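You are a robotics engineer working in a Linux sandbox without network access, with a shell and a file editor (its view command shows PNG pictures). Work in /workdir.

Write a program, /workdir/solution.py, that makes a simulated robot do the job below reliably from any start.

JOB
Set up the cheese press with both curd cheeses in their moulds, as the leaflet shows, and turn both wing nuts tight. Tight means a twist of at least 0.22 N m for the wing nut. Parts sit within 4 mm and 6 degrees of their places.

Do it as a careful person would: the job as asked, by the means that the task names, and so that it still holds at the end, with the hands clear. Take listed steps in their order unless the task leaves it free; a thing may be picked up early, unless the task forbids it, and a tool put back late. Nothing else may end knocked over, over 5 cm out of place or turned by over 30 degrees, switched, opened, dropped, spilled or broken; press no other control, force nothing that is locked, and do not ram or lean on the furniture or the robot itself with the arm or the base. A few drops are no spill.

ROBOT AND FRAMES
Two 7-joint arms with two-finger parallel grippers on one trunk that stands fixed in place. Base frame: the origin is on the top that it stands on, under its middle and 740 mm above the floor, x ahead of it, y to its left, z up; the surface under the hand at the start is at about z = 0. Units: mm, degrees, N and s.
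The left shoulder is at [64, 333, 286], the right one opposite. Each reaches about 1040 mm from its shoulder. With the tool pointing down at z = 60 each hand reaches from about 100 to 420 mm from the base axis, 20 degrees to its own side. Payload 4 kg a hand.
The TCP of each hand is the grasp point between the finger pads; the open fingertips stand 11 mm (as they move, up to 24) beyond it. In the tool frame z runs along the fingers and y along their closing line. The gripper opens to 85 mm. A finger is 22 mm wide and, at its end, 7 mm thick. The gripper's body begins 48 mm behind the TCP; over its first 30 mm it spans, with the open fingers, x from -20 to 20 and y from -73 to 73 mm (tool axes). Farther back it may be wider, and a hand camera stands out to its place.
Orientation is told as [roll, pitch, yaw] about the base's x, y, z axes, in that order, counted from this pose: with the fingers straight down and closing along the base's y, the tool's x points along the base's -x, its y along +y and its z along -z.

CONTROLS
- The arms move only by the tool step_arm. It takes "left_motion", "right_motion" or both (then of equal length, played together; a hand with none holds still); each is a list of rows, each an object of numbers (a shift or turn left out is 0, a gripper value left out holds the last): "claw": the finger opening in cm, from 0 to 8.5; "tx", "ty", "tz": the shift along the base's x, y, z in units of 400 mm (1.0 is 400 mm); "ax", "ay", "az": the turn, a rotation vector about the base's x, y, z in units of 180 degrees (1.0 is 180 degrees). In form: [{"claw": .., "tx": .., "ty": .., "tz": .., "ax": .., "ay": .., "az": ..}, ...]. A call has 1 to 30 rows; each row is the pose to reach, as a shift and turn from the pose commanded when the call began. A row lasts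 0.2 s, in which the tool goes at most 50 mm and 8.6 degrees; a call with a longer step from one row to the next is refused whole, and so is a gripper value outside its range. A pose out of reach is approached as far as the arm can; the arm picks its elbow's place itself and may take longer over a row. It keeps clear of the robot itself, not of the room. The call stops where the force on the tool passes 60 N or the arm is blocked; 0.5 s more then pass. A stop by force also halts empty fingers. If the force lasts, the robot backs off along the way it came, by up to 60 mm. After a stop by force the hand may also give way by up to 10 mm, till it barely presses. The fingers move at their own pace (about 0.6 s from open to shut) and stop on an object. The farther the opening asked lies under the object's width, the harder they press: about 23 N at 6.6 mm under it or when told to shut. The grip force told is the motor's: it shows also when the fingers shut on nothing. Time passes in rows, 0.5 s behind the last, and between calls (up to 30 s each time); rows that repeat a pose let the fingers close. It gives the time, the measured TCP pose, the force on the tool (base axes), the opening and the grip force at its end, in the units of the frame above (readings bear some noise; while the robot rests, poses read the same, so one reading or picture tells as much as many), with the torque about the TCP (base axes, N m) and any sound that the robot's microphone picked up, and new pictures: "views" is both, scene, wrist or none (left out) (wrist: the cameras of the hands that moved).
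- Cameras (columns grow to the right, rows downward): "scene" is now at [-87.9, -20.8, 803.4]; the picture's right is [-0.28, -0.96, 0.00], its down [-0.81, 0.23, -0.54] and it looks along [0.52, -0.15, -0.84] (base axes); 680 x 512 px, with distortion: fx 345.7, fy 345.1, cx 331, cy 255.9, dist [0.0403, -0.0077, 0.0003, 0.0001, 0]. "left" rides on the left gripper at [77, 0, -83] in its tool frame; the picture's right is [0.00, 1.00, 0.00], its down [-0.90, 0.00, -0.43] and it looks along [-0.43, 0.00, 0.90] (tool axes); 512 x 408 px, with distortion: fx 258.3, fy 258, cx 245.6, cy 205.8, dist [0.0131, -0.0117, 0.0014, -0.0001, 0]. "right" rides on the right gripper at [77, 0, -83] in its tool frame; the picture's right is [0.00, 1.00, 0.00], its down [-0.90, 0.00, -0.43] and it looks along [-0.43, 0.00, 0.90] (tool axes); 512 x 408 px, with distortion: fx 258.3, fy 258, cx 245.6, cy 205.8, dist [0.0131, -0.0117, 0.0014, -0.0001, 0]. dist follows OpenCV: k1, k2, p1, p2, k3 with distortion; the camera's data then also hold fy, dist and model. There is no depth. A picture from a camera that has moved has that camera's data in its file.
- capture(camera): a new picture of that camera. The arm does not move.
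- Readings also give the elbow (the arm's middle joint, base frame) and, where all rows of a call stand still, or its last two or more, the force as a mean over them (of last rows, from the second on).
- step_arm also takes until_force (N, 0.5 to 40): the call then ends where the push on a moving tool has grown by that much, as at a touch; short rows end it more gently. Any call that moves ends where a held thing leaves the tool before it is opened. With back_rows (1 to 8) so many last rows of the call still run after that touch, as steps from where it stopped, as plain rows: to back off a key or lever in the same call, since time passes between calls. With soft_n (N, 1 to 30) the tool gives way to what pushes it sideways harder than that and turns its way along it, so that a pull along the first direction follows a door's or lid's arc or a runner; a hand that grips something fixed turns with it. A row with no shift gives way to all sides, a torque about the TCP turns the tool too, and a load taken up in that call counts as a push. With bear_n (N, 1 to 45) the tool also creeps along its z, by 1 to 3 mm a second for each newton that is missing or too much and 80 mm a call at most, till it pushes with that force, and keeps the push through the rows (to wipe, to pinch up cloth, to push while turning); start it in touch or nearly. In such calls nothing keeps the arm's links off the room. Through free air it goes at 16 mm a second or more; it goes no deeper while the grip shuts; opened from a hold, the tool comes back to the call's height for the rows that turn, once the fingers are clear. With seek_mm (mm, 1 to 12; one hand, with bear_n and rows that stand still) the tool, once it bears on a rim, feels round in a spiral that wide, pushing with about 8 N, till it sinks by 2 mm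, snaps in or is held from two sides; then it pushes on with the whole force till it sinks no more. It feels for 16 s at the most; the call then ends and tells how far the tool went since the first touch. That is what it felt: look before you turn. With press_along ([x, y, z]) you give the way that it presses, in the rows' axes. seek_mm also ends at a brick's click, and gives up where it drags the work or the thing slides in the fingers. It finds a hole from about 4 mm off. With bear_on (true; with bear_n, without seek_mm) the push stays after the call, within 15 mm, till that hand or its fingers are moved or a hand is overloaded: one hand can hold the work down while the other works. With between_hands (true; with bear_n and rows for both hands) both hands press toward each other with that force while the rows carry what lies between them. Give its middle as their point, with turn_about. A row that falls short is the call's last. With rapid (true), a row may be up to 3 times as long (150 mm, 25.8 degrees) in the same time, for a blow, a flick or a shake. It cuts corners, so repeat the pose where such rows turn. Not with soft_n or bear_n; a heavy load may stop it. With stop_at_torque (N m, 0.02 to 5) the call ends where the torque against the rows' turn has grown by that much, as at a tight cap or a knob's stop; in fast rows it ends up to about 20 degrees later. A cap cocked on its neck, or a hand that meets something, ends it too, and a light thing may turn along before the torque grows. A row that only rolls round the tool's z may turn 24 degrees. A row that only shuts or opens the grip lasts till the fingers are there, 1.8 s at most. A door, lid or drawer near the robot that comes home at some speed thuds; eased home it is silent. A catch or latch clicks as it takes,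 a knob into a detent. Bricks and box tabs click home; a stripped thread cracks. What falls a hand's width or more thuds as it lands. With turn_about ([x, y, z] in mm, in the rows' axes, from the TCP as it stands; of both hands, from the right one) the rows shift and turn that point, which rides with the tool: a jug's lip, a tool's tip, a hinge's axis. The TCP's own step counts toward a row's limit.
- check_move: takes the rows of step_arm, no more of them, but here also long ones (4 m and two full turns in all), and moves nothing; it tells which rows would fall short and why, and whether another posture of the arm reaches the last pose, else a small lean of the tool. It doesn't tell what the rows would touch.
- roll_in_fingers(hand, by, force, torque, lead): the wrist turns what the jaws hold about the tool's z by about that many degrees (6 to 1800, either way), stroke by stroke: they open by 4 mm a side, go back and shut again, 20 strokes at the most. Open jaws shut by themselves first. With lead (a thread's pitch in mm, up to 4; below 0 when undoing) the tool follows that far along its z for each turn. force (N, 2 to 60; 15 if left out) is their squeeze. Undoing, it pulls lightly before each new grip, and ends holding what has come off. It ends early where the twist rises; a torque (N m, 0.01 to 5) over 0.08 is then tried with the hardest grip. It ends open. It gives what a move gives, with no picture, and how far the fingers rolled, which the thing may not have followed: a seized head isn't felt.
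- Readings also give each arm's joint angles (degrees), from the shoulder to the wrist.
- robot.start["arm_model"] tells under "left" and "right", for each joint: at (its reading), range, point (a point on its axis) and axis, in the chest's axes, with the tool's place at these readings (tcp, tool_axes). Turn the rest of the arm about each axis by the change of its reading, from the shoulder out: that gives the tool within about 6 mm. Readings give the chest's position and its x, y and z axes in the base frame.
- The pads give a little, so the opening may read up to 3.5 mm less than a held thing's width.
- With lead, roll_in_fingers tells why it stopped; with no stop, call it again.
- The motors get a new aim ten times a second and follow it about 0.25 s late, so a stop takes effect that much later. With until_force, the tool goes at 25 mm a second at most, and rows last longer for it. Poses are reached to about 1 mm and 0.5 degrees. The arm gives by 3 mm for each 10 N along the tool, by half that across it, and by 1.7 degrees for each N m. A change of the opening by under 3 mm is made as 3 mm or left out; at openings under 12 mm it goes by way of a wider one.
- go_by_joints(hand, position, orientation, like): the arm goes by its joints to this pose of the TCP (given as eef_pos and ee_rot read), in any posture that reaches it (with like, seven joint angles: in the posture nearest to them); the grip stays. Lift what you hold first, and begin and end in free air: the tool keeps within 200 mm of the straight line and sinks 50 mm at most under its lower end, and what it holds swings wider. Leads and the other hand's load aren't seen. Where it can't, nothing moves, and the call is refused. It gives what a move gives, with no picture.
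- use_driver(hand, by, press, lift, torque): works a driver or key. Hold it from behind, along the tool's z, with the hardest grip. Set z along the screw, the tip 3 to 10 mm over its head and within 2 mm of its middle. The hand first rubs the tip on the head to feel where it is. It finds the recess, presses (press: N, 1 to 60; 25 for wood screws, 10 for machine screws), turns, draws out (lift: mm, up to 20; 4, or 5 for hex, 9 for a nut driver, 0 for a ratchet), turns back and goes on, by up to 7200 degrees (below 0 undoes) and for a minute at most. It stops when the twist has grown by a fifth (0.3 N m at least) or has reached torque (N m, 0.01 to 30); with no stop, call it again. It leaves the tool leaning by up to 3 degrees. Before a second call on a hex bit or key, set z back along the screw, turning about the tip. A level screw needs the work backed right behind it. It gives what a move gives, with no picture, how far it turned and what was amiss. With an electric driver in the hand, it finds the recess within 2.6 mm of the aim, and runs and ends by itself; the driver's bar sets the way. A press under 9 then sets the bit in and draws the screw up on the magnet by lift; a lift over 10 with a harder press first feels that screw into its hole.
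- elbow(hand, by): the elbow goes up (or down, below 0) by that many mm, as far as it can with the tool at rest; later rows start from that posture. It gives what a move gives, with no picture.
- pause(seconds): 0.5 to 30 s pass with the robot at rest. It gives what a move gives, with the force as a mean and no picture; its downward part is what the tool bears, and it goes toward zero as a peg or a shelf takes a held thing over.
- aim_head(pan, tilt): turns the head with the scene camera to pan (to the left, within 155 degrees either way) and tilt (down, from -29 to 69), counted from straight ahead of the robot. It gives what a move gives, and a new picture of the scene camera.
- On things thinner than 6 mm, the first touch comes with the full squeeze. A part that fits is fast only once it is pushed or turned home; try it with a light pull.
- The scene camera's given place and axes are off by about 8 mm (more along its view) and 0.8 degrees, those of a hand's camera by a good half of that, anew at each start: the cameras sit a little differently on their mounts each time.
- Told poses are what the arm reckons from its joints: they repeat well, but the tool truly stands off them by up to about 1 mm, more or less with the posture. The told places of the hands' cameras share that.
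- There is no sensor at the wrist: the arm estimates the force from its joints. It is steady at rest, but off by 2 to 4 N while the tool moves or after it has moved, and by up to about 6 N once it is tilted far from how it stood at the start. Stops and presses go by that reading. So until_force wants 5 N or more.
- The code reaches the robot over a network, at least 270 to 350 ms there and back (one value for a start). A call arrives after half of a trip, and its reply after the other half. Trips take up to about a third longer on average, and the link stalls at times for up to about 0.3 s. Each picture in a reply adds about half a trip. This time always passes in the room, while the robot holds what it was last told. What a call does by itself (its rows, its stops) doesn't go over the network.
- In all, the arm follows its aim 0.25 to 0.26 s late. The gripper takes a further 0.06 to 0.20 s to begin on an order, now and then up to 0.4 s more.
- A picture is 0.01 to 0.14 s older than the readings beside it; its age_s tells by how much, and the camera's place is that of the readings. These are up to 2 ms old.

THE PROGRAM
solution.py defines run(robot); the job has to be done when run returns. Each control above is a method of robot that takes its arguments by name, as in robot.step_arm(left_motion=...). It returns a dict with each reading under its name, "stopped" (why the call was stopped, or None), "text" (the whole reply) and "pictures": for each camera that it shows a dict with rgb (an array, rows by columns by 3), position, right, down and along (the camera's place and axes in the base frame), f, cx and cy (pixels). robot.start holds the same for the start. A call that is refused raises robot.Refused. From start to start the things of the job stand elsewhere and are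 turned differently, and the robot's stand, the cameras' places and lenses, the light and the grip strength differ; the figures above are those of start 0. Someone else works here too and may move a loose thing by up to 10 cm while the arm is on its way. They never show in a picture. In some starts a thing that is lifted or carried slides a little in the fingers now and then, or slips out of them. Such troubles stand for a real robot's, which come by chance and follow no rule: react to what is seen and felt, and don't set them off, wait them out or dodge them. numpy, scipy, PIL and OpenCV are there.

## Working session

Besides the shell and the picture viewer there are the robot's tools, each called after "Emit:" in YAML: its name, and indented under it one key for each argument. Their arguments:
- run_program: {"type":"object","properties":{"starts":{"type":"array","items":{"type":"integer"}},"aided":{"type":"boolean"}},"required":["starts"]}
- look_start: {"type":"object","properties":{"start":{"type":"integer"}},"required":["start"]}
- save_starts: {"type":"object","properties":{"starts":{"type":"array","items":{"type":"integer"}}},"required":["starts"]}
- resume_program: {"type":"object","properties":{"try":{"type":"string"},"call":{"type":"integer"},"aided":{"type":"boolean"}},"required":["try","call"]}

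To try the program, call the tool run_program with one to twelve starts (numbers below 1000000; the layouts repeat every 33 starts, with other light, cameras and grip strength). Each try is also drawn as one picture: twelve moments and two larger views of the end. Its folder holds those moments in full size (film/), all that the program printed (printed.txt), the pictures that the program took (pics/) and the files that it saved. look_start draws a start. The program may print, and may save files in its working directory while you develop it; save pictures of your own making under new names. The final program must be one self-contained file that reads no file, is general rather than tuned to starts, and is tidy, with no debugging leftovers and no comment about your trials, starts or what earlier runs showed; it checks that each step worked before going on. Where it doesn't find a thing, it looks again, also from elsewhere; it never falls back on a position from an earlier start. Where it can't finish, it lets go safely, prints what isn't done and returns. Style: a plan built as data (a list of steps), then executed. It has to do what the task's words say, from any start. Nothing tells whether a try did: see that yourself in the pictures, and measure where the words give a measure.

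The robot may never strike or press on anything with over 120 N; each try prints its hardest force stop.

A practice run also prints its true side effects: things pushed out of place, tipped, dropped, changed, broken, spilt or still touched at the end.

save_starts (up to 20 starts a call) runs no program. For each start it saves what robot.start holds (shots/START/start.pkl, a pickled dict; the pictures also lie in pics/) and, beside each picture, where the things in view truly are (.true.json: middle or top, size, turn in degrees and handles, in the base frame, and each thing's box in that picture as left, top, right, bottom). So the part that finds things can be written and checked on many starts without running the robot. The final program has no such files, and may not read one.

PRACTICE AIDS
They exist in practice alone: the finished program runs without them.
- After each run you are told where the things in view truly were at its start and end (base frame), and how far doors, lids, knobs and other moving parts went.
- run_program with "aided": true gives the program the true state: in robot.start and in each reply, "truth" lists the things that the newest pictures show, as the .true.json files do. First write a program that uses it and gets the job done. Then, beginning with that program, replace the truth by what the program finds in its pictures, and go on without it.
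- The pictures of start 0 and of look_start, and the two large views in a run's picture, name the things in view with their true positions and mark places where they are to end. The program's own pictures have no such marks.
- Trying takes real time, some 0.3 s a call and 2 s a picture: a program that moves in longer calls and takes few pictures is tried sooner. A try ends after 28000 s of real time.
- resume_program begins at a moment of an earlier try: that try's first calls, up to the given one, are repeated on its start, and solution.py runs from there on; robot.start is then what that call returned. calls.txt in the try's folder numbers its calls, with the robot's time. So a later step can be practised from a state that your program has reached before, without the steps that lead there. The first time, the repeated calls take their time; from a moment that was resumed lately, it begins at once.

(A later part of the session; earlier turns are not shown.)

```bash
            moves.append((outline.match(pose) - 0.06 * len(moves), pose @ inverse(base.pose)))
        match, move = max(moves, key=first)
        trace("  press", match, outline.share, difference(base.pose, move @ base.pose))
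        if match < 0.4:
            return False
        self.move_press(move)
        if host not in (None, base):
            host.pose = refine(view, [host], self.things(host), (1, 1, 0.1, 0.01, 0.01, 0.5)) @ host.pose
        return True

    def seek_press(self, view):
        """Find the press where it may have been moved to."""
        view.balance(self.ground, solids_of(self.loose))
        bare = len(self.press) == 1
        around = Area(shift(*self.base.pose[:2, 3]), (-150, 150), (-150, 150))
        options = []
        for _, _, place in spot(view, "base", around, view.clear_of(solids_of(self.loose))):
            match, pose = fit(view, "base", [place], self.loose, 18, 5)
            options.append((match, pose @ turn(z=180 * round(yaw_of(inverse(pose) @ self.base.pose) / 180))))
        match, pose = max(options, key=first, default=(0, None))
        trace("  seek press", match)
        if match > (0.45 if bare else 0.35):
            self.move_press(pose @ inverse(self.base.pose))
        return self.sight_press(view)


def sight_held(view, part, grasp):
    """How well a picture shows a part in the fingers, and the tool's pose in the part's frame."""
    part.pose = view.tool @ inverse(grasp)
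    pinch = view.tool @ shift(z=tip_reach(GRIPS[part.kind].width) - 6)
    poses = np.array([pinch @ shift(x, y, z) @ turn(y=pitch) @ inverse(pinch) @ part.pose for x in range(-10, 11)
                      for y in (-1, 0, 1) for z in (-2, 0, 2, 4, 6, 8) for pitch in (-8, -4, 0, 4, 8)])
    outline, options = Outline(view, part), []
    spread = (2, 1, 1.5, 1, 1 if part.kind == "wing nut" else 3, 0.01 if part.kind in ROUND else 1)
    for start in (part.pose, poses[outline.match(poses).argmax()]):
        pose = refine(view, [Thing(part.kind, start)], [], spread, pinch, (5, 3, 2, 1.5)) @ start
        options.append((outline.match(pose) - 0.05 * len(options), pose))
    match, part.pose = max(options, key=first)
    trace("  held", part.kind, [option[0] for option in options], difference(inverse(grasp), inverse(view.tool) @ part.pose))
    return match, inverse(part.pose) @ view.tool
E
python3 - <<'E'
s=open('/workdir/src/b_parts.py').read()
s=s.replace('''def resting(''','''def centre_of(thing):
    return carry(thing.pose, np.array([0, 0, height_of(thing.kind) / 2]))


def resting(''')
open('/workdir/src/b_parts.py','w').write(s)
E
cat > src/g_job.py <<'E'


# ------------------------------------------------------------------ ways to take and set parts

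PITCHES = (0, 15, 30, 45)
STROKE = (-15.0, 180.0)
TIGHT = 0.45    # N m as read: twice what is asked, since the reading is coarse


def grasps(kind, pitch):
    """Tool poses in a part's frame; a pitched hand leans away from its camera."""
    grip, lean = GRIPS[kind], np.radians(pitch)
    inward = 5 - 11 * np.cos(lean) if pitch else 0
    tool = shift(inward, 0, grip.tips + 11 * np.sin(lean)) @ turn(y=pitch) @ DOWN @ shift(z=-tip_reach(grip.width))
    return [shift(*spot) @ tool for spot in grip.spots]


def turns_of(kind):
    return [turn(z=angle) for angle in (ANY_TURN if kind in ROUND else HALF_TURNS)]


def facing(kind, pose, wanted):
    """Of the turns in which a part at this pose looks the same, the one nearest to the wanted pose."""
    angle = yaw_of(inverse(pose) @ wanted)
    return pose @ turn(z=angle if kind in ROUND else 180 * round(angle / 180))


def way_down(tool):
    """The pose from which to look at a part, one just over it, and the grasp."""
    over = shift(z=25) @ tool
    return over @ shift(z=55 / tool[2, 2]), over, tool


@dataclass
class Transfer:
    """A way to take a part: to its seat, or first to a stop on the table."""
    cost: float
    part: Thing
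    hand: str
    grasp: np.ndarray
    lane: Lane
    stop: np.ndarray = None


class Planner:
    """Chooses hands, grasps and ways."""

    def __init__(self, body, scene):
        self.body, self.scene = body, scene

    @cached_property
    def rests(self):
        """For each arm a folded posture, turned outward as far as the wall allows."""
        rests = {}
        for hand, side in zip(HANDS, (1, -1)):
            arm = self.body.arms[hand]
            joints = arm.signs * [(side * swing, -5, 0, 100, 0, 85, 0) for swing in (85, 100, 70, 120, 140, 160, 50)]
            rests[hand] = joints[np.argmax(Space(arm, self.scene.walls, MAST).gap(joints, WIDE_OPEN))]
        return rests

    def space(self, hand, *without, rested=True):
        """The room of one arm, with the other arm at rest or as it stands."""
        idle = other(hand)
        return Space(self.body.arms[hand], solids_of(self.scene.things(*without)) + self.scene.walls,
                     MAST + self.body.solids(idle, self.rests[idle] if rested else None))

    def lanes(self, hand, ways, opening, *without, least=1.5):
        return self.space(hand, *without).lanes(np.array(ways), opening, self.body.joints(hand), least)

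    def table_lanes(self, hand, part, pose, grasp):
        """Ways down to a part that lies, or is to lie, at a pose."""
        ways = [way_down(tool) for spin in turns_of(part.kind) for tool in [pose @ spin @ grasp] if tool[2, 2] < -0.45]
        return self.lanes(hand, ways, GRIPS[part.kind].width + 18, part) if ways else []

    def seat_lanes(self, hand, kind, side, grasp):
        """Ways down to a seat: a pose over the posts, the one to look from, the entry and the lowest."""
        seat, pose, ways = SEATS[kind], self.scene.seat(kind, side), []
        for angle in ANY_TURN if side else HALF_TURNS:
            tool = pose @ turn(z=angle) @ grasp
            entry = shift(z=seat.entry - seat.height) @ tool
            lowest = shift(z=2 - GRIPS[kind].tips) @ entry if kind == "cheese" else tool
            for way in SIDES if seat.look[0] else (0,):
                look = shift(z=seat.look[1]) @ entry @ shift(y=way * seat.look[0])
                ways.append((shift(z=POST_TOP + 12 - seat.entry - seat.look[1]) @ look, look, entry, lowest))
        return self.lanes(hand, ways, GRIPS[kind].width + 10)

    def nut_tool(self, side, yaw, tips):
        """The tool upright over a post, with its shut fingertips at a height."""
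        place = self.scene.seat("wing nut", side)
        return flat(*place[:2, 3], yaw, tips + tip_reach(GRIPS["wing nut"].width)) @ DOWN

    def nut_lanes(self, hand, side):
        """Ways through a whole stroke at a nut, from a pose over its beginning."""
        ways = [[self.nut_tool(side, yaw, 200) @ turn(z=STROKE[0])]
                + [self.nut_tool(side, yaw, NUT_HOME + 4) @ turn(z=roll) for roll in np.linspace(*STROKE, 6)]
                for yaw in ANY_TURN]
        return self.lanes(hand, ways, 60, self.scene.press["wing nut", side])

    def transfer(self, part, pose, side, working):
        """The best way to take a part from a pose straight to its seat, or None."""
        options = []
        for pitch in PITCHES:
            for hand, grasp in product(HANDS, grasps(part.kind, pitch)):
                picks = self.table_lanes(hand, part, pose, grasp)
                seats = picks and self.seat_lanes(hand, part.kind, side, grasp)
                if seats:
                    cost = picks[0].cost + seats[0].cost + pitch / 15 + 0.4 * (hand != working)
                    options.append(Transfer(cost, part, hand, grasp, picks[0]))
            if options and min(option.cost for option in options) < 3 + pitch / 15:
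                break
        return min(options, key=lambda option: option.cost, default=None)

    def free_places(self, part, near):
        """Poses in the middle of the table with room round a part, the nearest to a point first."""
        middle = Area(self.scene.area.frame, (-450, 451), (-500, -90))
        places = [flat(*point[:2], yaw) for point in middle.grid(50)
                  for yaw in ((0,) if part.kind in ROUND else (0, 45, 90, 135))]
        solids = solids_of(self.scene.things(part)) + MAST + [solid for arm in self.body.arms.values() for solid in arm.column]
        gaps = clearance(np.array([carry(place, part_skin(part.kind)) for place in places]), 0, solids, 60)
        order = np.argsort([length(place[:2, 3] - near[:2]) - 6 * gap for place, gap in zip(places, gaps)])
        return [places[index] for index in order if gaps[index] > 20]

    def relay(self, part, side, working):
        """A way to take a part to a free place from which it can go to its seat, or None."""
        holds = [(pitch, hand, grasp, lanes[0]) for pitch in PITCHES for hand in HANDS for grasp in grasps(part.kind, pitch)
                 for lanes in [self.table_lanes(hand, part, part.pose, grasp)] if lanes]
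        holds = sorted(holds, key=lambda hold: hold[3].cost + hold[0] / 15)[:4]
        options = []
        for place in self.free_places(part, self.scene.base.pose[:3, 3])[:60] if holds else ():
            for pitch, hand, grasp, lane in holds:
                drops = self.table_lanes(hand, part, place, grasp)
                if drops:
                    onward = self.transfer(part, place, side, hand)
                    if onward:
                        cost = lane.cost + pitch / 15 + drops[0].cost + onward.cost
                        options.append(Transfer(cost, part, hand, grasp, lane, place))
                    break
            if len(options) == 4:
                break
        return min(options, key=lambda option: option.cost, default=None)

    def vantage(self, hand, weights, height):
        """How much of the weighted table the best place for a hand's camera shows, and its lane."""
        tools = np.array([flat(*point[:2], yaw, height) @ DOWN for point in self.scene.area.grid(110)
                          for yaw in range(0, 360, 45)])
        tools = tools[self.body.arms[hand].solve(tools)[1] > 3]
        cameras = np.linalg.inv(tools @ CAMERA)
        x, y, depth = np.moveaxis(self.scene.ground @ cameras[:, :3, :3].transpose(0, 2, 1) + cameras[:, None, :3, 3], -1, 0)
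        near = np.exp(-(np.hypot(np.hypot(x, y), depth) / (1.35 * height + 130)) ** 6)
        gains = ((np.abs(x) < 0.8 * depth) & (y > -0.65 * depth) & (y < 0.12 * depth)) * near @ weights
        best = np.argsort(-gains)[:40]
        options = [(gains[best[lane.index]] / (1 + lane.cost / 3), lane)
                   for lane in self.lanes(hand, tools[best, None], WIDE_OPEN, least=20)]
        return max(options, key=first, default=(0, None))


# ------------------------------------------------------------------ the job

class Job:
    """The steps of the work; each raises Trouble where its check fails, and can then be tried again."""

    def __init__(self, robot):
        self.body, self.scene = Body(robot), Scene()
        self.planner = Planner(self.body, self.scene)
        self.hand, self.held, self.grasp = HANDS[0], None, None
        self.unseen, self.misses = None, 0

    # -------------------------------------------------------------- going about

    def travel(self, hand, joints):
        body = self.body
        load = carry(inverse(self.grasp), part_skin(self.held.kind)) if self.held else None
        route = self.planner.space(hand, rested=False).route(body.joints(hand), joints, body.opening(hand), load)
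        if route is None:
            raise Trouble(f"the {hand} arm has no clear way")
        for posture in route:
            body.swing(hand, posture)

    def rest(self, hand):
        posture = np.r_[self.planner.rests[hand][:6], self.body.joints(hand)[6]]
        if np.abs(self.body.joints(hand) - posture).max() > 10:
            self.travel(hand, posture)

    def use(self, hand):
        """Make this the working hand."""
        self.rest(other(hand))
        self.hand = hand

    def rise(self, height):
        """Take the working hand up to a height, or as near to it as the arm reaches."""
        body, hand = self.body, self.hand
        poses = line(body.aim(hand), shift(z=max(0, height - body.aim(hand)[2, 3])) @ body.aim(hand), 10)
        while poses and body.arms[hand].follow(body.joints(hand), poses) is None:
            poses.pop()
        if poses:
            body.glide(hand, poses[-1], step=15)

    # -------------------------------------------------------------- looking

    def look(self):
        """A picture by the working hand; what it holds is measured in it."""
        view = self.body.look(self.hand)
        if self.held:
            match, self.grasp = sight_held(view, self.held, self.grasp)
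            if not self.grips() or match < 0.2:
                raise Trouble(f"the {self.held.kind} is not in the fingers as it should be")
            view.screens += self.held.solids
        return view

    def grips(self):
        """Whether the fingers are stopped by the part."""
        grip = GRIPS[self.held.kind]
        return max(grip.asked + 0.7, grip.width - 4.5) < self.body.opening(self.hand) < grip.width + 3

    def survey(self, view):
        self.scene.survey(view, self.held)
        ground = self.scene.ground
        shown = view.shows(ground + (0, 0, 5), solids_of(self.scene.things())) & view.frames(view.project(ground), 30)
        self.unseen = self.unseen * np.where(shown, np.clip((length(ground - view.eye) / 600) ** 6, 0.03, 1), 1)

    def find_press(self):
        """Find the leaflet and the base with the head's camera, from elsewhere if need be."""
        body = self.body
        pan, tilt = body.readings["head pan, tilt"]
        if not self.scene.overlook(body.overview()):
            for hand in HANDS:
                pose, shoulder = body.aim(hand), body.arms[hand].shoulder
                inward = (shoulder - pose[:3, 3]) * (1 - 330 / length((shoulder - pose[:3, 3])[:2]))
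                body.glide(hand, shift(z=380 - pose[2, 3]) @ pose, shift(*inward[:2], 380 - pose[2, 3]) @ pose)
            for aside in (0, 35, -35):
                body.call("aim_head", pan=pan + aside, tilt=tilt)
                if self.scene.overlook(body.overview()):
                    break
            else:
                raise Trouble("the leaflet and the base of the press are not to be seen")
        self.unseen = np.ones(len(self.scene.ground))

    def calibrate(self, hand):
        """Find how a hand's camera truly sits, from views of the base all round."""
        body, scene, views, seen = self.body, self.scene, [], []
        self.use(hand)
        sense = -1 if body.joints(hand)[6] > 0 else 1
        for roll, distance, aside in ((-135, 290, 30), (-45, 350, -30), (45, 290, 30), (135, 350, -30)):
            middle = shift(*scene.base.pose[:2, 3], 60)
            axis = unit(np.cross((0, 0, 1), body.arms[hand].shoulder - middle[:3, 3]))
            for lean in PITCHES:
                ways = [[middle @ turn(*lean * axis) @ turn(z=yaw) @ shift(-20, aside, distance - 125) @ DOWN]
                        for yaw in range(0, 360, 10)]
                lanes = [lane for lane in self.planner.lanes(hand, ways, WIDE_OPEN, least=20)
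                         if abs(lane.joints[6] - sense * roll) < 20]
                if lanes:
                    self.travel(hand, lanes[0].joints)
                    views.append(body.look(hand))
                    seen.append(self.base_in(views[-1], 16 if seen else 40))
                    break
        mount, base, matches = find_mount(views, seen)
        trace("calibrated", hand, difference(np.eye(4), mount), matches)
        if len(views) < 3 or min(matches) < 0.4:
            raise Trouble(f"the pictures of the {hand} hand do not agree")
        body.mounts[hand], scene.base.pose = mount, base
        for view in views:
            self.survey(view)

    def base_in(self, view, reach):
        """The pose at which the bare base appears in the picture of a camera that may sit a little off."""
        scene = self.scene
        _, pose = fit(view, "base", [scene.base.pose], scene.loose, reach)
        pose = refine(view, [Thing("base", pose)], scene.loose, (5, 5, 10, 1, 1, 1), reaches=(8, 6, 4, 3, 2)) @ pose
        if Outline(view, Thing("base", pose), scene.loose).match(pose) < 0.45:
            self.rise(330)
            scene.seek_press(self.body.look(self.hand))
            raise Trouble("the base is not where it was")
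        scene.base.pose = flat(*pose[:2, 3], yaw_of(pose))
        return pose

    def explore(self, enough, looks):
        """Look at what has been seen least, till there is enough."""
        for _ in range(looks):
            if enough():
                return
            if self.unseen.sum() < 8:
                self.unseen, self.misses = np.ones_like(self.unseen), self.misses + 1
            height = 220 if self.misses % 2 else 290
            options = [(gain * (1 if hand == self.hand else 0.4), hand, lane) for hand in HANDS
                       for gain, lane in [self.planner.vantage(hand, self.unseen, height)] if lane]
            gain, hand, lane = max(options, key=first)
            trace("explore", hand, gain, self.unseen.sum(), self.scene.missing(self.held))
            self.use(hand)
            self.travel(hand, lane.joints)
            self.survey(self.look())
            if gain < 2:
                self.unseen[:] = 0

    def count_parts(self):
        self.explore(lambda: not set(self.scene.missing()) & set(SEATS), 6)

    def seek(self, kind):
        """Look for a part, first round where one was lost."""
        scene = self.scene
        if kind in scene.lost:
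            self.unseen = 0.02 + 4 * np.exp(-(length(scene.ground[:, :2] - scene.lost.pop(kind)[:2]) / 130) ** 2)
        self.explore(lambda: scene.loose_ones(kind), 12)
        if not scene.loose_ones(kind):
            raise Trouble(f"no {kind} is to be found")

    def recover(self):
        """After trouble: go up, and find out what is in the hand and where the press stands."""
        body, scene, hand = self.body, self.scene, self.hand
        if self.held and not self.grips():
            scene.lost[self.held.kind], self.held = body.pose(hand)[:3, 3], None
        if not self.held:
            self.rise(body.aim(hand)[2, 3] + 40)
            body.set_fingers(hand, WIDE_OPEN)
        self.rise(230)

    # -------------------------------------------------------------- picking and setting down

    def lower(self, *targets, step, seat, force=7):
        """Go down under guard till the hand is at the height of `seat` or blocked; tells how far above it ends."""
        body, hand = self.body, self.hand
        for _ in range(5):
            before = body.aim(hand)[2, 3]
            legs = [(target, stride) for target, stride in zip(targets, step) if target[2, 3] < before - 0.1]
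            stopped = legs and body.glide(hand, *map(first, legs), step=[stride for _, stride in legs], until_force=force)
            above = body.pose(hand)[2, 3] - seat[2, 3]
            trace("  lower", stopped and stopped[:60], above, body.force(hand))
            if self.held and not self.grips():
                raise Trouble(f"the {self.held.kind} has left the fingers")
            if not stopped or above < 2 or before - body.aim(hand)[2, 3] < 1:
                break
        return above

    def pick(self, plan):
        body, scene, hand, part = self.body, self.scene, plan.hand, plan.part
        grip, wanted = GRIPS[part.kind], plan.lane.tools[-1] @ inverse(plan.grasp)
        self.use(hand)
        self.travel(hand, plan.lane.joints)
        view = self.look()
        if not scene.sight(view, part, 12):
            scene.lose(part)
        self.survey(view)
        if part not in scene.loose:
            raise Trouble(f"the {part.kind} is not where it was")
        way = np.array(way_down(facing(part.kind, part.pose, wanted) @ plan.grasp))
        if not self.planner.lanes(hand, [way], grip.width + 18, part, least=0.5):
            raise Trouble(f"the {part.kind} has to be taken another way")
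        body.glide(hand, way[1], step=15, opening=grip.width + 18)
        if not scene.sight(self.look(), part, 3):
            scene.lose(part)
            raise Trouble(f"the {part.kind} is not where it was")
        part.pose = facing(part.kind, part.pose, wanted)
        top, over, goal = way_down(part.pose @ plan.grasp)
        if self.lower(shift(z=20) @ goal, goal, step=(4, 4), seat=goal, force=8) > 3:
            raise Trouble(f"the fingers do not get down beside the {part.kind}")
        self.grasp = inverse(part.pose) @ body.pose(hand)
        self.grasp[1, 3] = plan.grasp[1, 3]
        body.set_fingers(hand, grip.asked)
        trace("  closed", body.opening(hand), body.squeeze(hand))
        scene.loose.remove(part)
        self.held = part
        if not self.grips():
            raise Trouble(f"the fingers missed the {part.kind}")
        body.glide(hand, over, top, step=(8, 20))
        self.look()

    def let_go(self):
        part, self.held = self.held, None
        part.pose = self.body.pose(self.hand) @ inverse(self.grasp)
        self.body.set_fingers(self.hand, GRIPS[part.kind].width + 10)
        return part

    def set_down(self, places):
        """Set what the hand holds on the table, at the first of these places that it can reach."""
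        body, hand, part = self.body, self.hand, self.held
        lane = next((lanes[0] for place in places for lanes in [self.planner.table_lanes(hand, part, place, self.grasp)]
                     if lanes), None)
        if lane is None:
            raise Trouble(f"there is no place for the {part.kind}")
        place = lane.tools[-1] @ inverse(self.grasp)
        self.travel(hand, lane.joints)
        self.survey(self.look())
        if clearance(carry(place, part_skin(part.kind))[None], 0, solids_of(self.scene.things()))[0] < 10:
            raise Trouble(f"the place for the {part.kind} is taken")
        top, over, goal = way_down(place @ self.grasp)
        body.glide(hand, over, step=15)
        self.lower(shift(z=4) @ goal, shift(z=-2) @ goal, step=(4, 1.2), seat=goal, force=6)
        self.let_go()
        part.pose, part.range = place, np.inf
        self.scene.loose.append(part)
        body.glide(hand, over, top, step=(8, 20))

    def fetch(self, kind, side):
        """Take up a part so that it can go to its seat, by way of a stop if no one grasp does for both."""
        self.seek(kind)
        parts, planner = self.scene.loose_ones(kind), self.planner
        plans = [plan for part in parts for plan in [planner.transfer(part, part.pose, side, self.hand)] if plan]
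        plans = plans or [plan for part in parts for plan in [planner.relay(part, side, self.hand)] if plan]
        if not plans:
            for part in parts:
                self.scene.lose(part)
            raise Trouble(f"no hand can take the {kind} to the press")
        plan = min(plans, key=lambda plan: plan.cost)
        trace("FETCH", kind, side, plan.hand, plan.cost, plan.part.pose[:3, 3], lean_of(plan.grasp), plan.stop is not None)
        self.pick(plan)
        if plan.stop is not None:
            self.set_down([plan.stop])

    # -------------------------------------------------------------- building the press

    def sight_press(self, host=None):
        view = self.look()
        if not self.scene.sight_press(view, host):
            self.rise(330)
            self.scene.seek_press(self.look())
            raise Trouble("the press is not where it was")
        return view

    def put(self, kind, side):
        """Set a part into its seat."""
        body, scene, seat = self.body, self.scene, SEATS[kind]
        for _ in range(3):
            if not self.held:
                self.fetch(kind, side)
        hand, lanes = self.hand, self.held and self.planner.seat_lanes(self.hand, kind, side, self.grasp)
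        if not lanes:
            if self.held:
                self.set_down(self.planner.free_places(self.held, scene.base.pose[:3, 3]))
            raise Trouble(f"the {kind} cannot be brought to its seat")
        top, look, entry, _ = lanes[0].tools
        spin = turn(z=yaw_of(inverse(scene.seat(kind, side)) @ entry @ inverse(self.grasp)))

        def tool(height):
            return shift(z=height - seat.height) @ scene.seat(kind, side) @ spin @ self.grasp

        self.travel(hand, lanes[0].joints)
        if seat.entry < POST_TOP:
            self.sight_press()
            body.glide(hand, tool(seat.entry + seat.look[1]), step=12)
        self.sight_press(scene.host(kind, side))
        body.glide(hand, tool(seat.entry + 8), step=12)
        planned = tool(seat.entry)
        self.look()
        slid = difference(planned, tool(seat.entry))
        if length(slid[:3]) > 1.5 or length(slid[3:]) > 1.5:
            body.glide(hand, tool(seat.entry + 8), step=6)
            self.look()
        if kind == "cheese":
            goal = tool(seat.entry + 2 - GRIPS[kind].tips)
            above = self.lower(tool(seat.entry + 4), goal, step=(2, 1.5), seat=goal)
        else:
            heights = (seat.entry + 4, seat.entry - 5, seat.height + 4, seat.height - (1.5 if kind == "follower" else 3))
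            above = self.lower(*map(tool, heights), step=(2, 1.2, 5, 1.2), seat=tool(seat.height))
        if above > 3:
            body.glide(hand, tool(seat.entry + 10), step=6)
            raise Trouble(f"the {kind} jams {above:.0f} mm over its seat")
        part = scene.press[kind, side] = self.let_go()
        part.pose = scene.seat(kind, side) @ spin
        body.glide(hand, tool(seat.entry + 10), look, step=(10, 25))
        body.set_fingers(hand, WIDE_OPEN)
        self.check_seated(kind, side)
        body.glide(hand, top, step=25)

    def check_seated(self, kind, side):
        scene, view = self.scene, self.look()
        part = scene.press[kind, side]
        others = scene.things(part)
        pose = refine(view, [part], others, (2, 2, 1, 0.5, 0.5, 0.01 if kind in ROUND else 1), reaches=(5, 3, 2)) @ part.pose
        match = Outline(view, part, others).match(pose)
        view.balance(scene.ground, solids_of(others))
        face = carry(pose, probes(kind)[0])
        colour = np.mean(view.sample(view.likeness(kind).astype(np.float32), view.project(face)))
        trace("  seated", kind, match, colour, difference(part.pose, pose))
        if match < 0.6 * LOOKS[kind].match or apart(pose, part.pose) > 3.5:
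            del scene.press[kind, side]
            scene.lost[kind] = part.pose[:3, 3]
            raise Trouble(f"the {kind} is not in its seat")
        part.pose = flat(*pose[:2, 3], yaw_of(pose), SEATS[kind].height)

    def tighten(self, side):
        """Run a wing nut down its post by half turns, and turn it tight."""
        body, planner, nut = self.body, self.planner, self.scene.press["wing nut", side]
        options = [(lanes[0].cost + 0.6 * (hand != self.hand), hand, lanes[0]) for hand in HANDS
                   for lanes in [planner.nut_lanes(hand, side)] if lanes]
        if not options:
            raise Trouble("no hand can turn the wing nut")
        _, hand, lane = min(options, key=first)
        yaw = yaw_of(lane.tools[-1] @ turn(z=-STROKE[1]) @ DOWN)
        self.use(hand)
        self.travel(hand, lane.joints)
        view = self.sight_press()
        place = self.scene.seat("wing nut", side)
        guesses = [pose for drop in (0, 4, 7.5) for pose in attitudes("wing nut", shift(z=-drop) @ place)]
        match, nut.pose = fit(view, "wing nut", guesses, self.scene.things(nut), 1, 12)
        trace("TIGHTEN", side, hand, lane.cost, lane.joints, match, difference(place, nut.pose))
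        if match < 0.2:
            raise Trouble("the wing nut is not on its post")
        roll, idle = (yaw - yaw_of(nut.pose) - STROKE[0]) % 180 + STROKE[0], []
        body.glide(hand, planner.nut_tool(side, yaw, 200) @ turn(z=roll), opening=60)
        for stroke in range(18):
            home = planner.nut_tool(side, yaw, max(NUT_HOME + 4, nut.pose[2, 3] + 2 - stroke * THREAD_PITCH / 2))
            if stroke:
                roll = STROKE[0]
                rolls = np.r_[STROKE[1], np.linspace(STROKE[1], roll, 16), roll, roll]
                body.play(hand, [home @ turn(z=angle) for angle in rolls], [60] * 18 + [0])
            else:
                body.glide(hand, home @ turn(z=roll), step=8)
                body.set_fingers(hand, 0)
            if abs(body.opening(hand) - GRIPS["wing nut"].width) > 3.5:
                body.set_fingers(hand, 60)
                raise Trouble("the fingers missed the wing nut")
            if self.turn_nut(home, roll, idle, pressed=stroke < 2):
                break
            idle.append(body.twist(hand))
        else:
            body.set_fingers(hand, 60)
            raise Trouble("the wing nut does not get tight")
        body.glide(hand, body.aim(hand) @ turn(z=-15))
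        body.set_fingers(hand, 60)
        body.glide(hand, shift(z=50) @ body.aim(hand), step=15)
        nut.pose[2, 3] = NUT_HOME

    def turn_nut(self, home, roll, idle, pressed):
        """One stroke, in small steps once the twist rises; tells whether the nut is tight."""
        body, hand, careful = self.body, self.hand, 0
        while roll < STROKE[1] - 1:
            goal = roll + 2.5 if careful else STROKE[1]
            rolls = np.linspace(roll, goal, int((goal - roll) / 9) + 2)[1:]
            options = {"bear_n": 5} if pressed and not careful else {}
            stopped = body.play(hand, [home @ turn(z=angle) for angle in rolls], stop_at_torque=0.5, **options)
            roll = goal + (yaw_of(inverse(home @ turn(z=goal)) @ body.aim(hand)) - 10) % -360 + 10 if stopped else goal
            twist = body.twist(hand) - np.median(idle or [0])
            trace("  turn", stopped and stopped[:60], roll, twist, body.opening(hand), body.pose(hand)[2, 3], body.force(hand), body.joints(hand)[[2, 6]])
            if twist > TIGHT:
                return True
            careful = 10 if stopped else max(careful - 1, 0)
        return False

    def stand_clear(self):
        """Leave whatever is held on the table, and take both hands away."""
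        if self.held:
            self.set_down(self.planner.free_places(self.held, self.body.pose(self.hand)[:3, 3]))
        self.rest(self.hand)
        self.rest(other(self.hand))
E
cat > src/h_plan.py <<'E'


# ------------------------------------------------------------------ the plan

@dataclass(frozen=True)
class Step:
    text: str
    action: object
    arguments: tuple = ()


LEAFLET_ORDER = ("tray", "mould", "cheese", "follower", "wooden bar", "spring", "red bar", "wing nut")
ATTEMPTS = 7


def make_plan():
    names = {-1: "first ", 0: "", 1: "second "}
    plan = [Step("find the press", Job.find_press)]
    plan += [Step(f"measure the camera of the {hand} hand", Job.calibrate, (hand,)) for hand in HANDS]
    plan += [Step("look for the parts", Job.count_parts)]
    plan += [Step(f"set the {names[side]}{kind} in its place", Job.put, (kind, side))
             for kind in LEAFLET_ORDER for side in (SIDES if SEATS[kind].span else (0,))]
    plan += [Step(f"turn the {names[side]}wing nut tight", Job.tighten, (side,)) for side in SIDES]
    return plan


def carry_out(job, step):
    """Try a step, getting clear after each trouble; tells whether it was done."""
    for attempt in range(ATTEMPTS):
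        try:
            if attempt:
                job.recover()
            step.action(job, *step.arguments)
            return True
        except (Trouble, job.body.robot.Refused) as trouble:
            print(f"{step.text}: {trouble}")
            trace("TROUBLE", step.text, trouble)
    return False


def run(robot):
    job, plan = Job(robot), make_plan()
    while plan and carry_out(job, plan[0]):
        plan.pop(0)
    if job.scene.press:
        carry_out(job, Step("stand clear", Job.stand_clear))
    print("Not done: " + "; ".join(step.text for step in plan) if plan else "The press is set up and both wing nuts are tight.")
E
cat > dev/shim.py <<'E'


import pickle,traceback
np.set_printoptions(precision=2,suppress=True,linewidth=200)
JOB=None; TRACE=open('trace.txt','w')
def trace(*a):
    print(f"{JOB.body.readings['time']:.0f}" if JOB else '',*[f'{x:.2f}' if isinstance(x,(float,np.floating)) else np.array(x) if isinstance(x,list) else x for x in a],flush=True,file=TRACE)
NAMES={'cheese press base':'base','whey tray':'tray','wooden press bar':'wooden bar','red top bar':'red bar','cheese mould':'mould','curd cheese':'cheese','wooden follower':'follower','press spring':'spring','wing nut':'wing nut','curd board':'board','cheese press leaflet':'leaflet'}
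LOG=open('log.pkl','wb'); COUNT=[0,0]
_init,_look,_call,_run,_carry=Job.__init__,Body.look,Body.call,run,carry_out
def init(self,robot):
    global JOB
    _init(self,robot); JOB=self
def call(self,control,**a):
    r=_call(self,control,**a); COUNT[1]+=1
    for l in r.get('text','').splitlines():
        if any(w in l for w in('sound','hear','thud','crack','short')): trace('TEXT',COUNT[1],l[:150])
    return r
def state():
    s=JOB.scene
    return dict(mounts=dict(JOB.body.mounts),press={k:t.pose for k,t in s.press.items()},loose=[(t.kind,t.pose,t.range) for t in s.loose],hand=JOB.hand,commanded=dict(JOB.body.commanded),offsets=dict(JOB.body.offsets),held=JOB.held and JOB.held.kind,grasp=JOB.grasp,lost=dict(s.lost),calls=COUNT[1])
def look(self,hand):
    v=_look(self,hand); p=dict(self.readings['pictures'][hand]); p['rgb']=cv2.imencode('.jpg',p['rgb'],[cv2.IMWRITE_JPEG_QUALITY,98,cv2.IMWRITE_JPEG_SAMPLING_FACTOR,cv2.IMWRITE_JPEG_SAMPLING_FACTOR_444])[1]
    pickle.dump(dict(state(),hand=hand,pic=p,truth=self.readings.get('truth'),readings={k:x for k,x in self.readings.items() if k not in('pictures','text','truth')}),LOG); LOG.flush()
    trace('picture',COUNT[0],'call',COUNT[1]); COUNT[0]+=1
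    for t in self.readings.get('truth') or []:
        if JOB.held and NAMES[t['name']]==JOB.held.kind and length(t['centre']-v.tool[:3,3])<70: trace('  truly held',carry(inverse(v.tool),np.array(t['centre'])),t['tilt'])
    return v
def carry_out(job,step):
    trace('STEP',step.text,'call',COUNT[1]); return _carry(job,step)
def run(robot):
    try: _run(robot)
    except Exception: print(traceback.format_exc()[-400:]); trace(traceback.format_exc())
Job.__init__,Body.look,Body.call=init,look,call
E
cd dev; python3 - <<'E'
s=open('common.py').read()
s=s.replace("    L=pickle.load(open(f'/workdir/runs/{run}/log.pkl','rb'))\n","    f=open(f'/workdir/runs/{run}/log.pkl','rb'); L=[]\n    while f.peek(1):\n        x=pickle.load(f); L+=x if isinstance(x,list) else [x]\n")
open('common.py','w').write(s)
E
cat > plan.py <<'E'
import sys,time; from common import *; import load; S=load.load()
np.set_printoptions(precision=2,suppress=True,linewidth=200)
class R: pass
def mkjob(s):
    r=R(); r.start=start(s); job=S.Job(r); T=things_of(S,truth(s)); sc=job.scene
    sc.press={('base',0):[t for t in T if t.kind=='base'][0]}; sc.loose=[t for t in T if t.kind!='base']; sc.set_leaflet(sc.loose_ones('leaflet')[0]); return job
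if __name__=='__main__':
  for s in map(int,sys.argv[1:]):
    job=mkjob(s); sc=job.scene; P=job.planner; row=[]; t0=time.time(); hand='right'
    for step in S.make_plan():
        if step.action==S.Job.put:
            kind,side=step.arguments; parts=sc.loose_ones(kind)
            plans=[p for t in parts for p in [P.transfer(t,t.pose,side,hand)] if p]
            plans=plans or [p for t in parts for p in [P.relay(t,side,hand)] if p]
            if plans:
                p=min(plans,key=lambda p:p.cost); hand=p.hand; row.append(f"{kind[:3]}:{'RELAY' if p.stop is not None else ''}{hand[0]}{S.lean_of(p.grasp):.0f}/{p.cost:.0f}"); sc.loose.remove(p.part)
            else: row.append(kind+(':NONE' if parts else ':-'))
            sc.press[kind,side]=S.Thing(kind,sc.seat(kind,side))
        if step.action==S.Job.tighten: row.append('T:'+','.join(f'{h[0]}{l[0].cost:.1f}' for h in S.HANDS for l in [P.nut_lanes(h,step.arguments[0])] if l))
    print(s,*row,f'{time.time()-t0:.0f}s',flush=True)
E
python3 -m pyflakes sol.py 2>/dev/null | head; (python3 plan.py $(seq 0 2 32) > /tmp/p0 & sleep 3; python3 plan.py $(seq 1 2 32) > /tmp/p1; wait); sort -n /tmp/p0 /tmp/p1
```

```text
0 tra:l0/3 mou:l0/2 mou:l0/2 che:r0/4 che:r15/6 fol:l0/3 fol:l0/2 woo:r0/4 spr:r0/3 spr:r30/5 red:r0/2 win:r0/2 win:l0/5 T:l2.0,r2.0 T:l5.2 10s
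1 tra:l0/3 mou:l0/1 mou:r0/3 che:r0/3 che:r0/4 fol:r0/3 fol:l0/3 woo:l0/2 spr:r0/3 spr:r0/3 red:r0/1 win:l0/2 win:l0/2 T:l2.0,r1.5 T:l1.9,r1.6 11s
2 tra:l0/3 mou:r0/2 mou:l0/3 che:l0/3 che:r0/4 fol:l15/5 fol:l30/5 woo:l0/4 spr:l0/3 spr:l30/6 red:l0/2 win:l0/2 win:l15/4 T:l1.5,r1.4 T:l2.6,r1.4 16s
3 tra:r0/3 mou:l0/2 mou:l15/3 che:l0/3 che:l0/4 fol:l0/2 fol:l0/3 woo:l0/3 spr:r0/3 spr:r45/6 red:l0/2 win:l0/2 win:l0/3 T:l1.4,r1.3 T:l2.3,r1.4 15s
4 tra:r0/3 mou:r0/2 mou:l0/2 che:l0/3 che:r0/4 fol:r0/3 fol:r15/4 woo:r0/5 spr:r0/3 spring:- red:r0/1 win:r0/2 win:l0/2 T:l1.9,r1.5 T:l1.9,r1.7 9s
5 tra:l0/3 mou:l0/2 mou:l0/2 che:l0/4 che:l0/4 fol:l0/3 fol:l0/3 woo:l0/3 spr:l0/3 spr:r30/5 red:r0/2 win:r0/3 wing nut:NONE T:l1.5,r1.6 T:l1.7,r1.4 17s
6 tra:r0/3 mou:l0/2 mou:l0/1 che:l15/5 che:r0/5 fol:l0/3 fol:l0/3 woo:r0/2 spr:l0/3 spr:r0/3 red:r0/1 win:r0/2 win:r0/3 T:l1.9,r1.7 T:l2.1,r1.7 16s
7 tra:l0/3 mou:l0/1 mou:l30/4 che:l0/3 che:l0/4 fol:l0/2 fol:l0/2 woo:l0/4 spr:l0/3 spr:r30/5 red:l0/3 win:l0/3 wing nut:NONE T:l2.0,r1.5 T:l2.0,r1.4 17s
8 tra:r0/3 mou:r0/1 mou:l0/2 che:r0/3 che:r0/3 fol:l0/3 fol:l0/2 woo:r0/5 spr:r0/3 spr:l15/4 red:r0/2 win:r0/2 win:r0/2 T:l1.9,r1.9 T:l2.0,r2.4 9s
9 tra:r0/3 mou:l0/2 mou:l0/1 che:l15/5 cheese:- fol:r0/4 fol:r15/6 woo:r0/5 spr:l30/5 spr:l45/5 red:r0/2 win:l0/2 win:l0/2 T:l2.0,r1.9 T:l1.9,r1.9 14s
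10 tra:r0/3 mou:l0/2 mou:l0/1 che:l0/3 che:r0/5 fol:l0/3 fol:r30/6 woo:r0/6 spr:r0/3 spring:- red:r0/3 win:l0/2 win:r30/6 T:l1.9,r2.0 T:l2.1,r2.6 13s
11 tra:l0/3 mou:l0/2 mou:r0/3 che:l0/4 che:l0/4 fol:l0/3 fol:l0/4 wooden bar:NONE spr:l0/3 spr:r0/4 red:l0/2 win:l0/2 win:l0/2 T:l1.5,r1.4 T:l1.5,r1.5 17s
12 tra:r0/3 mou:r0/2 mou:l0/2 che:r0/4 che:r0/4 fol:l0/3 fol:l0/2 woo:r0/4 spr:l0/3 spr:l15/4 red:r0/2 win:r0/2 win:l0/4 T:l1.9,r1.5 T:l1.9,r1.9 11s
13 tra:l0/3 mou:l0/1 mou:r0/2 che:r0/3 che:r0/3 fol:r0/3 fol:r0/3 woo:r0/3 spr:r0/3 spr:r0/3 red:r15/2 win:r0/2 win:r45/7 T:l1.9,r2.0 T:l2.3,r1.9 10s
14 tra:r0/3 mou:l0/2 mou:r0/3 che:r0/4 che:r0/4 fol:r15/4 fol:r30/6 woo:r0/2 spr:r0/3 spr:r0/3 red:r30/4 win:l0/2 win:r0/3 T:l1.9,r2.5 T:l1.9,r1.9 17s
15 tra:r0/3 mou:r0/2 mou:l0/2 che:l0/3 che:r0/4 fol:l0/3 fol:l0/3 woo:r0/4 spr:r0/3 spr:r0/3 red:r0/1 win:r0/2 win:r0/3 T:l1.9,r1.5 T:l1.9,r1.8 11s
16 tra:r0/3 mou:r0/1 mou:r0/2 che:l0/4 che:r15/5 fol:r0/2 fol:r0/2 woo:RELAYl45/7 spr:r0/3 spr:r0/2 red:l45/6 win:r0/2 win:l0/3 T:r1.4 T:l1.9,r1.4 12s
17 tra:r0/2 mou:l0/2 mou:l0/2 che:l15/5 che:r0/5 fol:l0/3 fol:l0/3 woo:r0/2 spr:l0/3 spr:r0/3 red:r0/2 win:r0/2 win:r0/3 T:l1.9,r1.5 T:l2.9,r1.7 14s
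18 tra:r0/3 mou:r0/1 mou:l0/2 che:r0/3 che:r0/3 fol:l0/3 fol:r15/4 woo:r0/2 spr:r0/3 spr:r0/3 red:r0/1 win:l0/3 win:l0/3 T:l2.0,r1.4 T:l2.0,r1.4 14s
19 tra:l0/3 mou:l0/1 mou:r0/3 che:l0/3 che:l30/5 fol:l0/2 fol:l0/4 woo:l15/3 spr:l0/2 spr:l0/2 red:r0/2 win:r0/2 win:l0/3 T:l1.9,r1.6 T:l1.9,r2.2 14s
20 tra:r0/3 mou:l0/2 mou:l0/1 che:r0/4 che:l15/5 fol:l0/2 fol:l0/2 woo:r0/3 spr:r0/3 spr:r0/3 red:r0/1 win:l0/2 win:r0/3 T:l1.9,r2.0 T:l1.9,r1.5 12s
21 tra:r0/3 mou:r0/2 mou:l0/2 che:r0/4 che:r0/4 fol:r0/3 fol:l0/3 woo:l15/3 spr:r0/3 spr:r0/3 red:r0/1 win:l0/2 win:l0/2 T:l2.0,r1.5 T:l1.9,r1.9 11s
22 tra:l0/3 mou:l0/1 mou:l0/1 che:l0/3 cheese:- fol:l0/2 fol:l0/3 woo:r0/4 spr:r15/4 spring:- red:r0/1 win:r0/4 win:r30/5 T:l1.9,r2.0 T:r2.1 8s
23 tra:l0/3 mou:l0/1 mou:l0/1 che:l0/3 che:l15/4 fol:l0/2 fol:l15/4 woo:l0/3 spr:l30/4 spr:l45/8 red:l0/1 win:r0/2 wing nut:NONE T:l2.0,r1.5 T:l2.0,r1.4 13s
24 tra:l0/4 mou:l0/2 mou:l0/3 che:l0/4 che:l15/5 fol:l0/3 fol:l15/4 woo:l0/3 spr:l0/3 spr:l30/5 red:l0/2 win:l15/3 win:l30/6 T:l2.0,r1.4 T:l3.2,r1.5 14s
25 tra:l0/3 mou:l0/1 mou:l0/1 che:r0/4 che:r0/5 fol:r0/2 fol:r0/3 woo:r0/2 spr:r0/3 spr:r0/3 red:r15/4 win:r0/2 wing nut:NONE T:l1.9,r2.0 T:l2.8,r2.1 13s
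26 tra:l0/3 mou:l0/2 mou:l15/3 che:r0/3 che:l0/4 fol:l0/3 fol:l0/3 woo:l0/2 spr:l0/3 spr:r0/3 red:l0/2 win:l0/2 win:l0/2 T:l2.0,r1.7 T:l2.0,r1.3 14s
27 tra:r0/3 mou:l0/2 mou:r0/2 che:l0/4 che:l15/5 fol:l0/2 fol:r0/3 woo:r0/2 spr:r0/3 spr:r0/3 red:r0/2 win:r0/3 win:l0/3 T:l1.9,r1.9 T:l1.9,r1.6 14s
28 tra:r0/3 mou:l0/2 mou:l0/1 che:l0/3 che:r0/4 fol:l0/3 fol:r0/3 woo:l30/4 spr:l0/2 spr:r0/3 red:r0/1 win:l0/2 win:l0/2 T:l1.9,r1.5 T:l1.9,r1.6 10s
29 tra:l0/3 mou:l0/2 mou:l0/3 che:r0/4 che:l0/4 fol:l0/3 fol:l15/4 woo:l0/2 spr:r0/3 spr:r0/3 red:l15/3 win:l0/3 win:l0/2 T:l2.7,r1.5 T:l1.9,r1.4 20s
30 tra:l0/3 mou:l0/1 mou:l0/2 che:l0/3 che:l15/4 fol:r0/4 fol:r15/4 woo:r0/6 spr:r0/3 spr:r15/5 red:r0/1 win:r0/2 win:l0/3 T:l2.0,r1.9 T:l2.0,r1.6 16s
31 tra:l0/3 mou:l0/2 mou:l0/2 che:l0/4 che:r15/5 fol:l0/3 fol:l0/3 woo:l0/2 spr:l0/3 spr:l0/3 red:l0/1 win:l0/2 win:r0/2 T:l2.0,r1.7 T:l2.0,r1.4 17s
32 tra:r0/2 mou:r0/2 mou:l0/2 che:l0/3 che:l0/3 fol:l0/2 fol:l15/4 woo:r0/3 spr:l15/4 spr:l30/4 red:r0/2 win:r0/2 win:r0/3 T:l1.9,r2.0 T:l3.1,r2.1 14s
```

```bash
cd /workdir; ls; wc -l src/*
```

```text
dev
pics
runs
shots
solution.py
src
start0
v
  207 src/a_geometry.py
  175 src/b_parts.py
  303 src/c_vision.py
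  146 src/d_arm.py
  230 src/e_motion.py
  154 src/f_scene.py
  543 src/g_job.py
   47 src/h_plan.py
 1805 total
```

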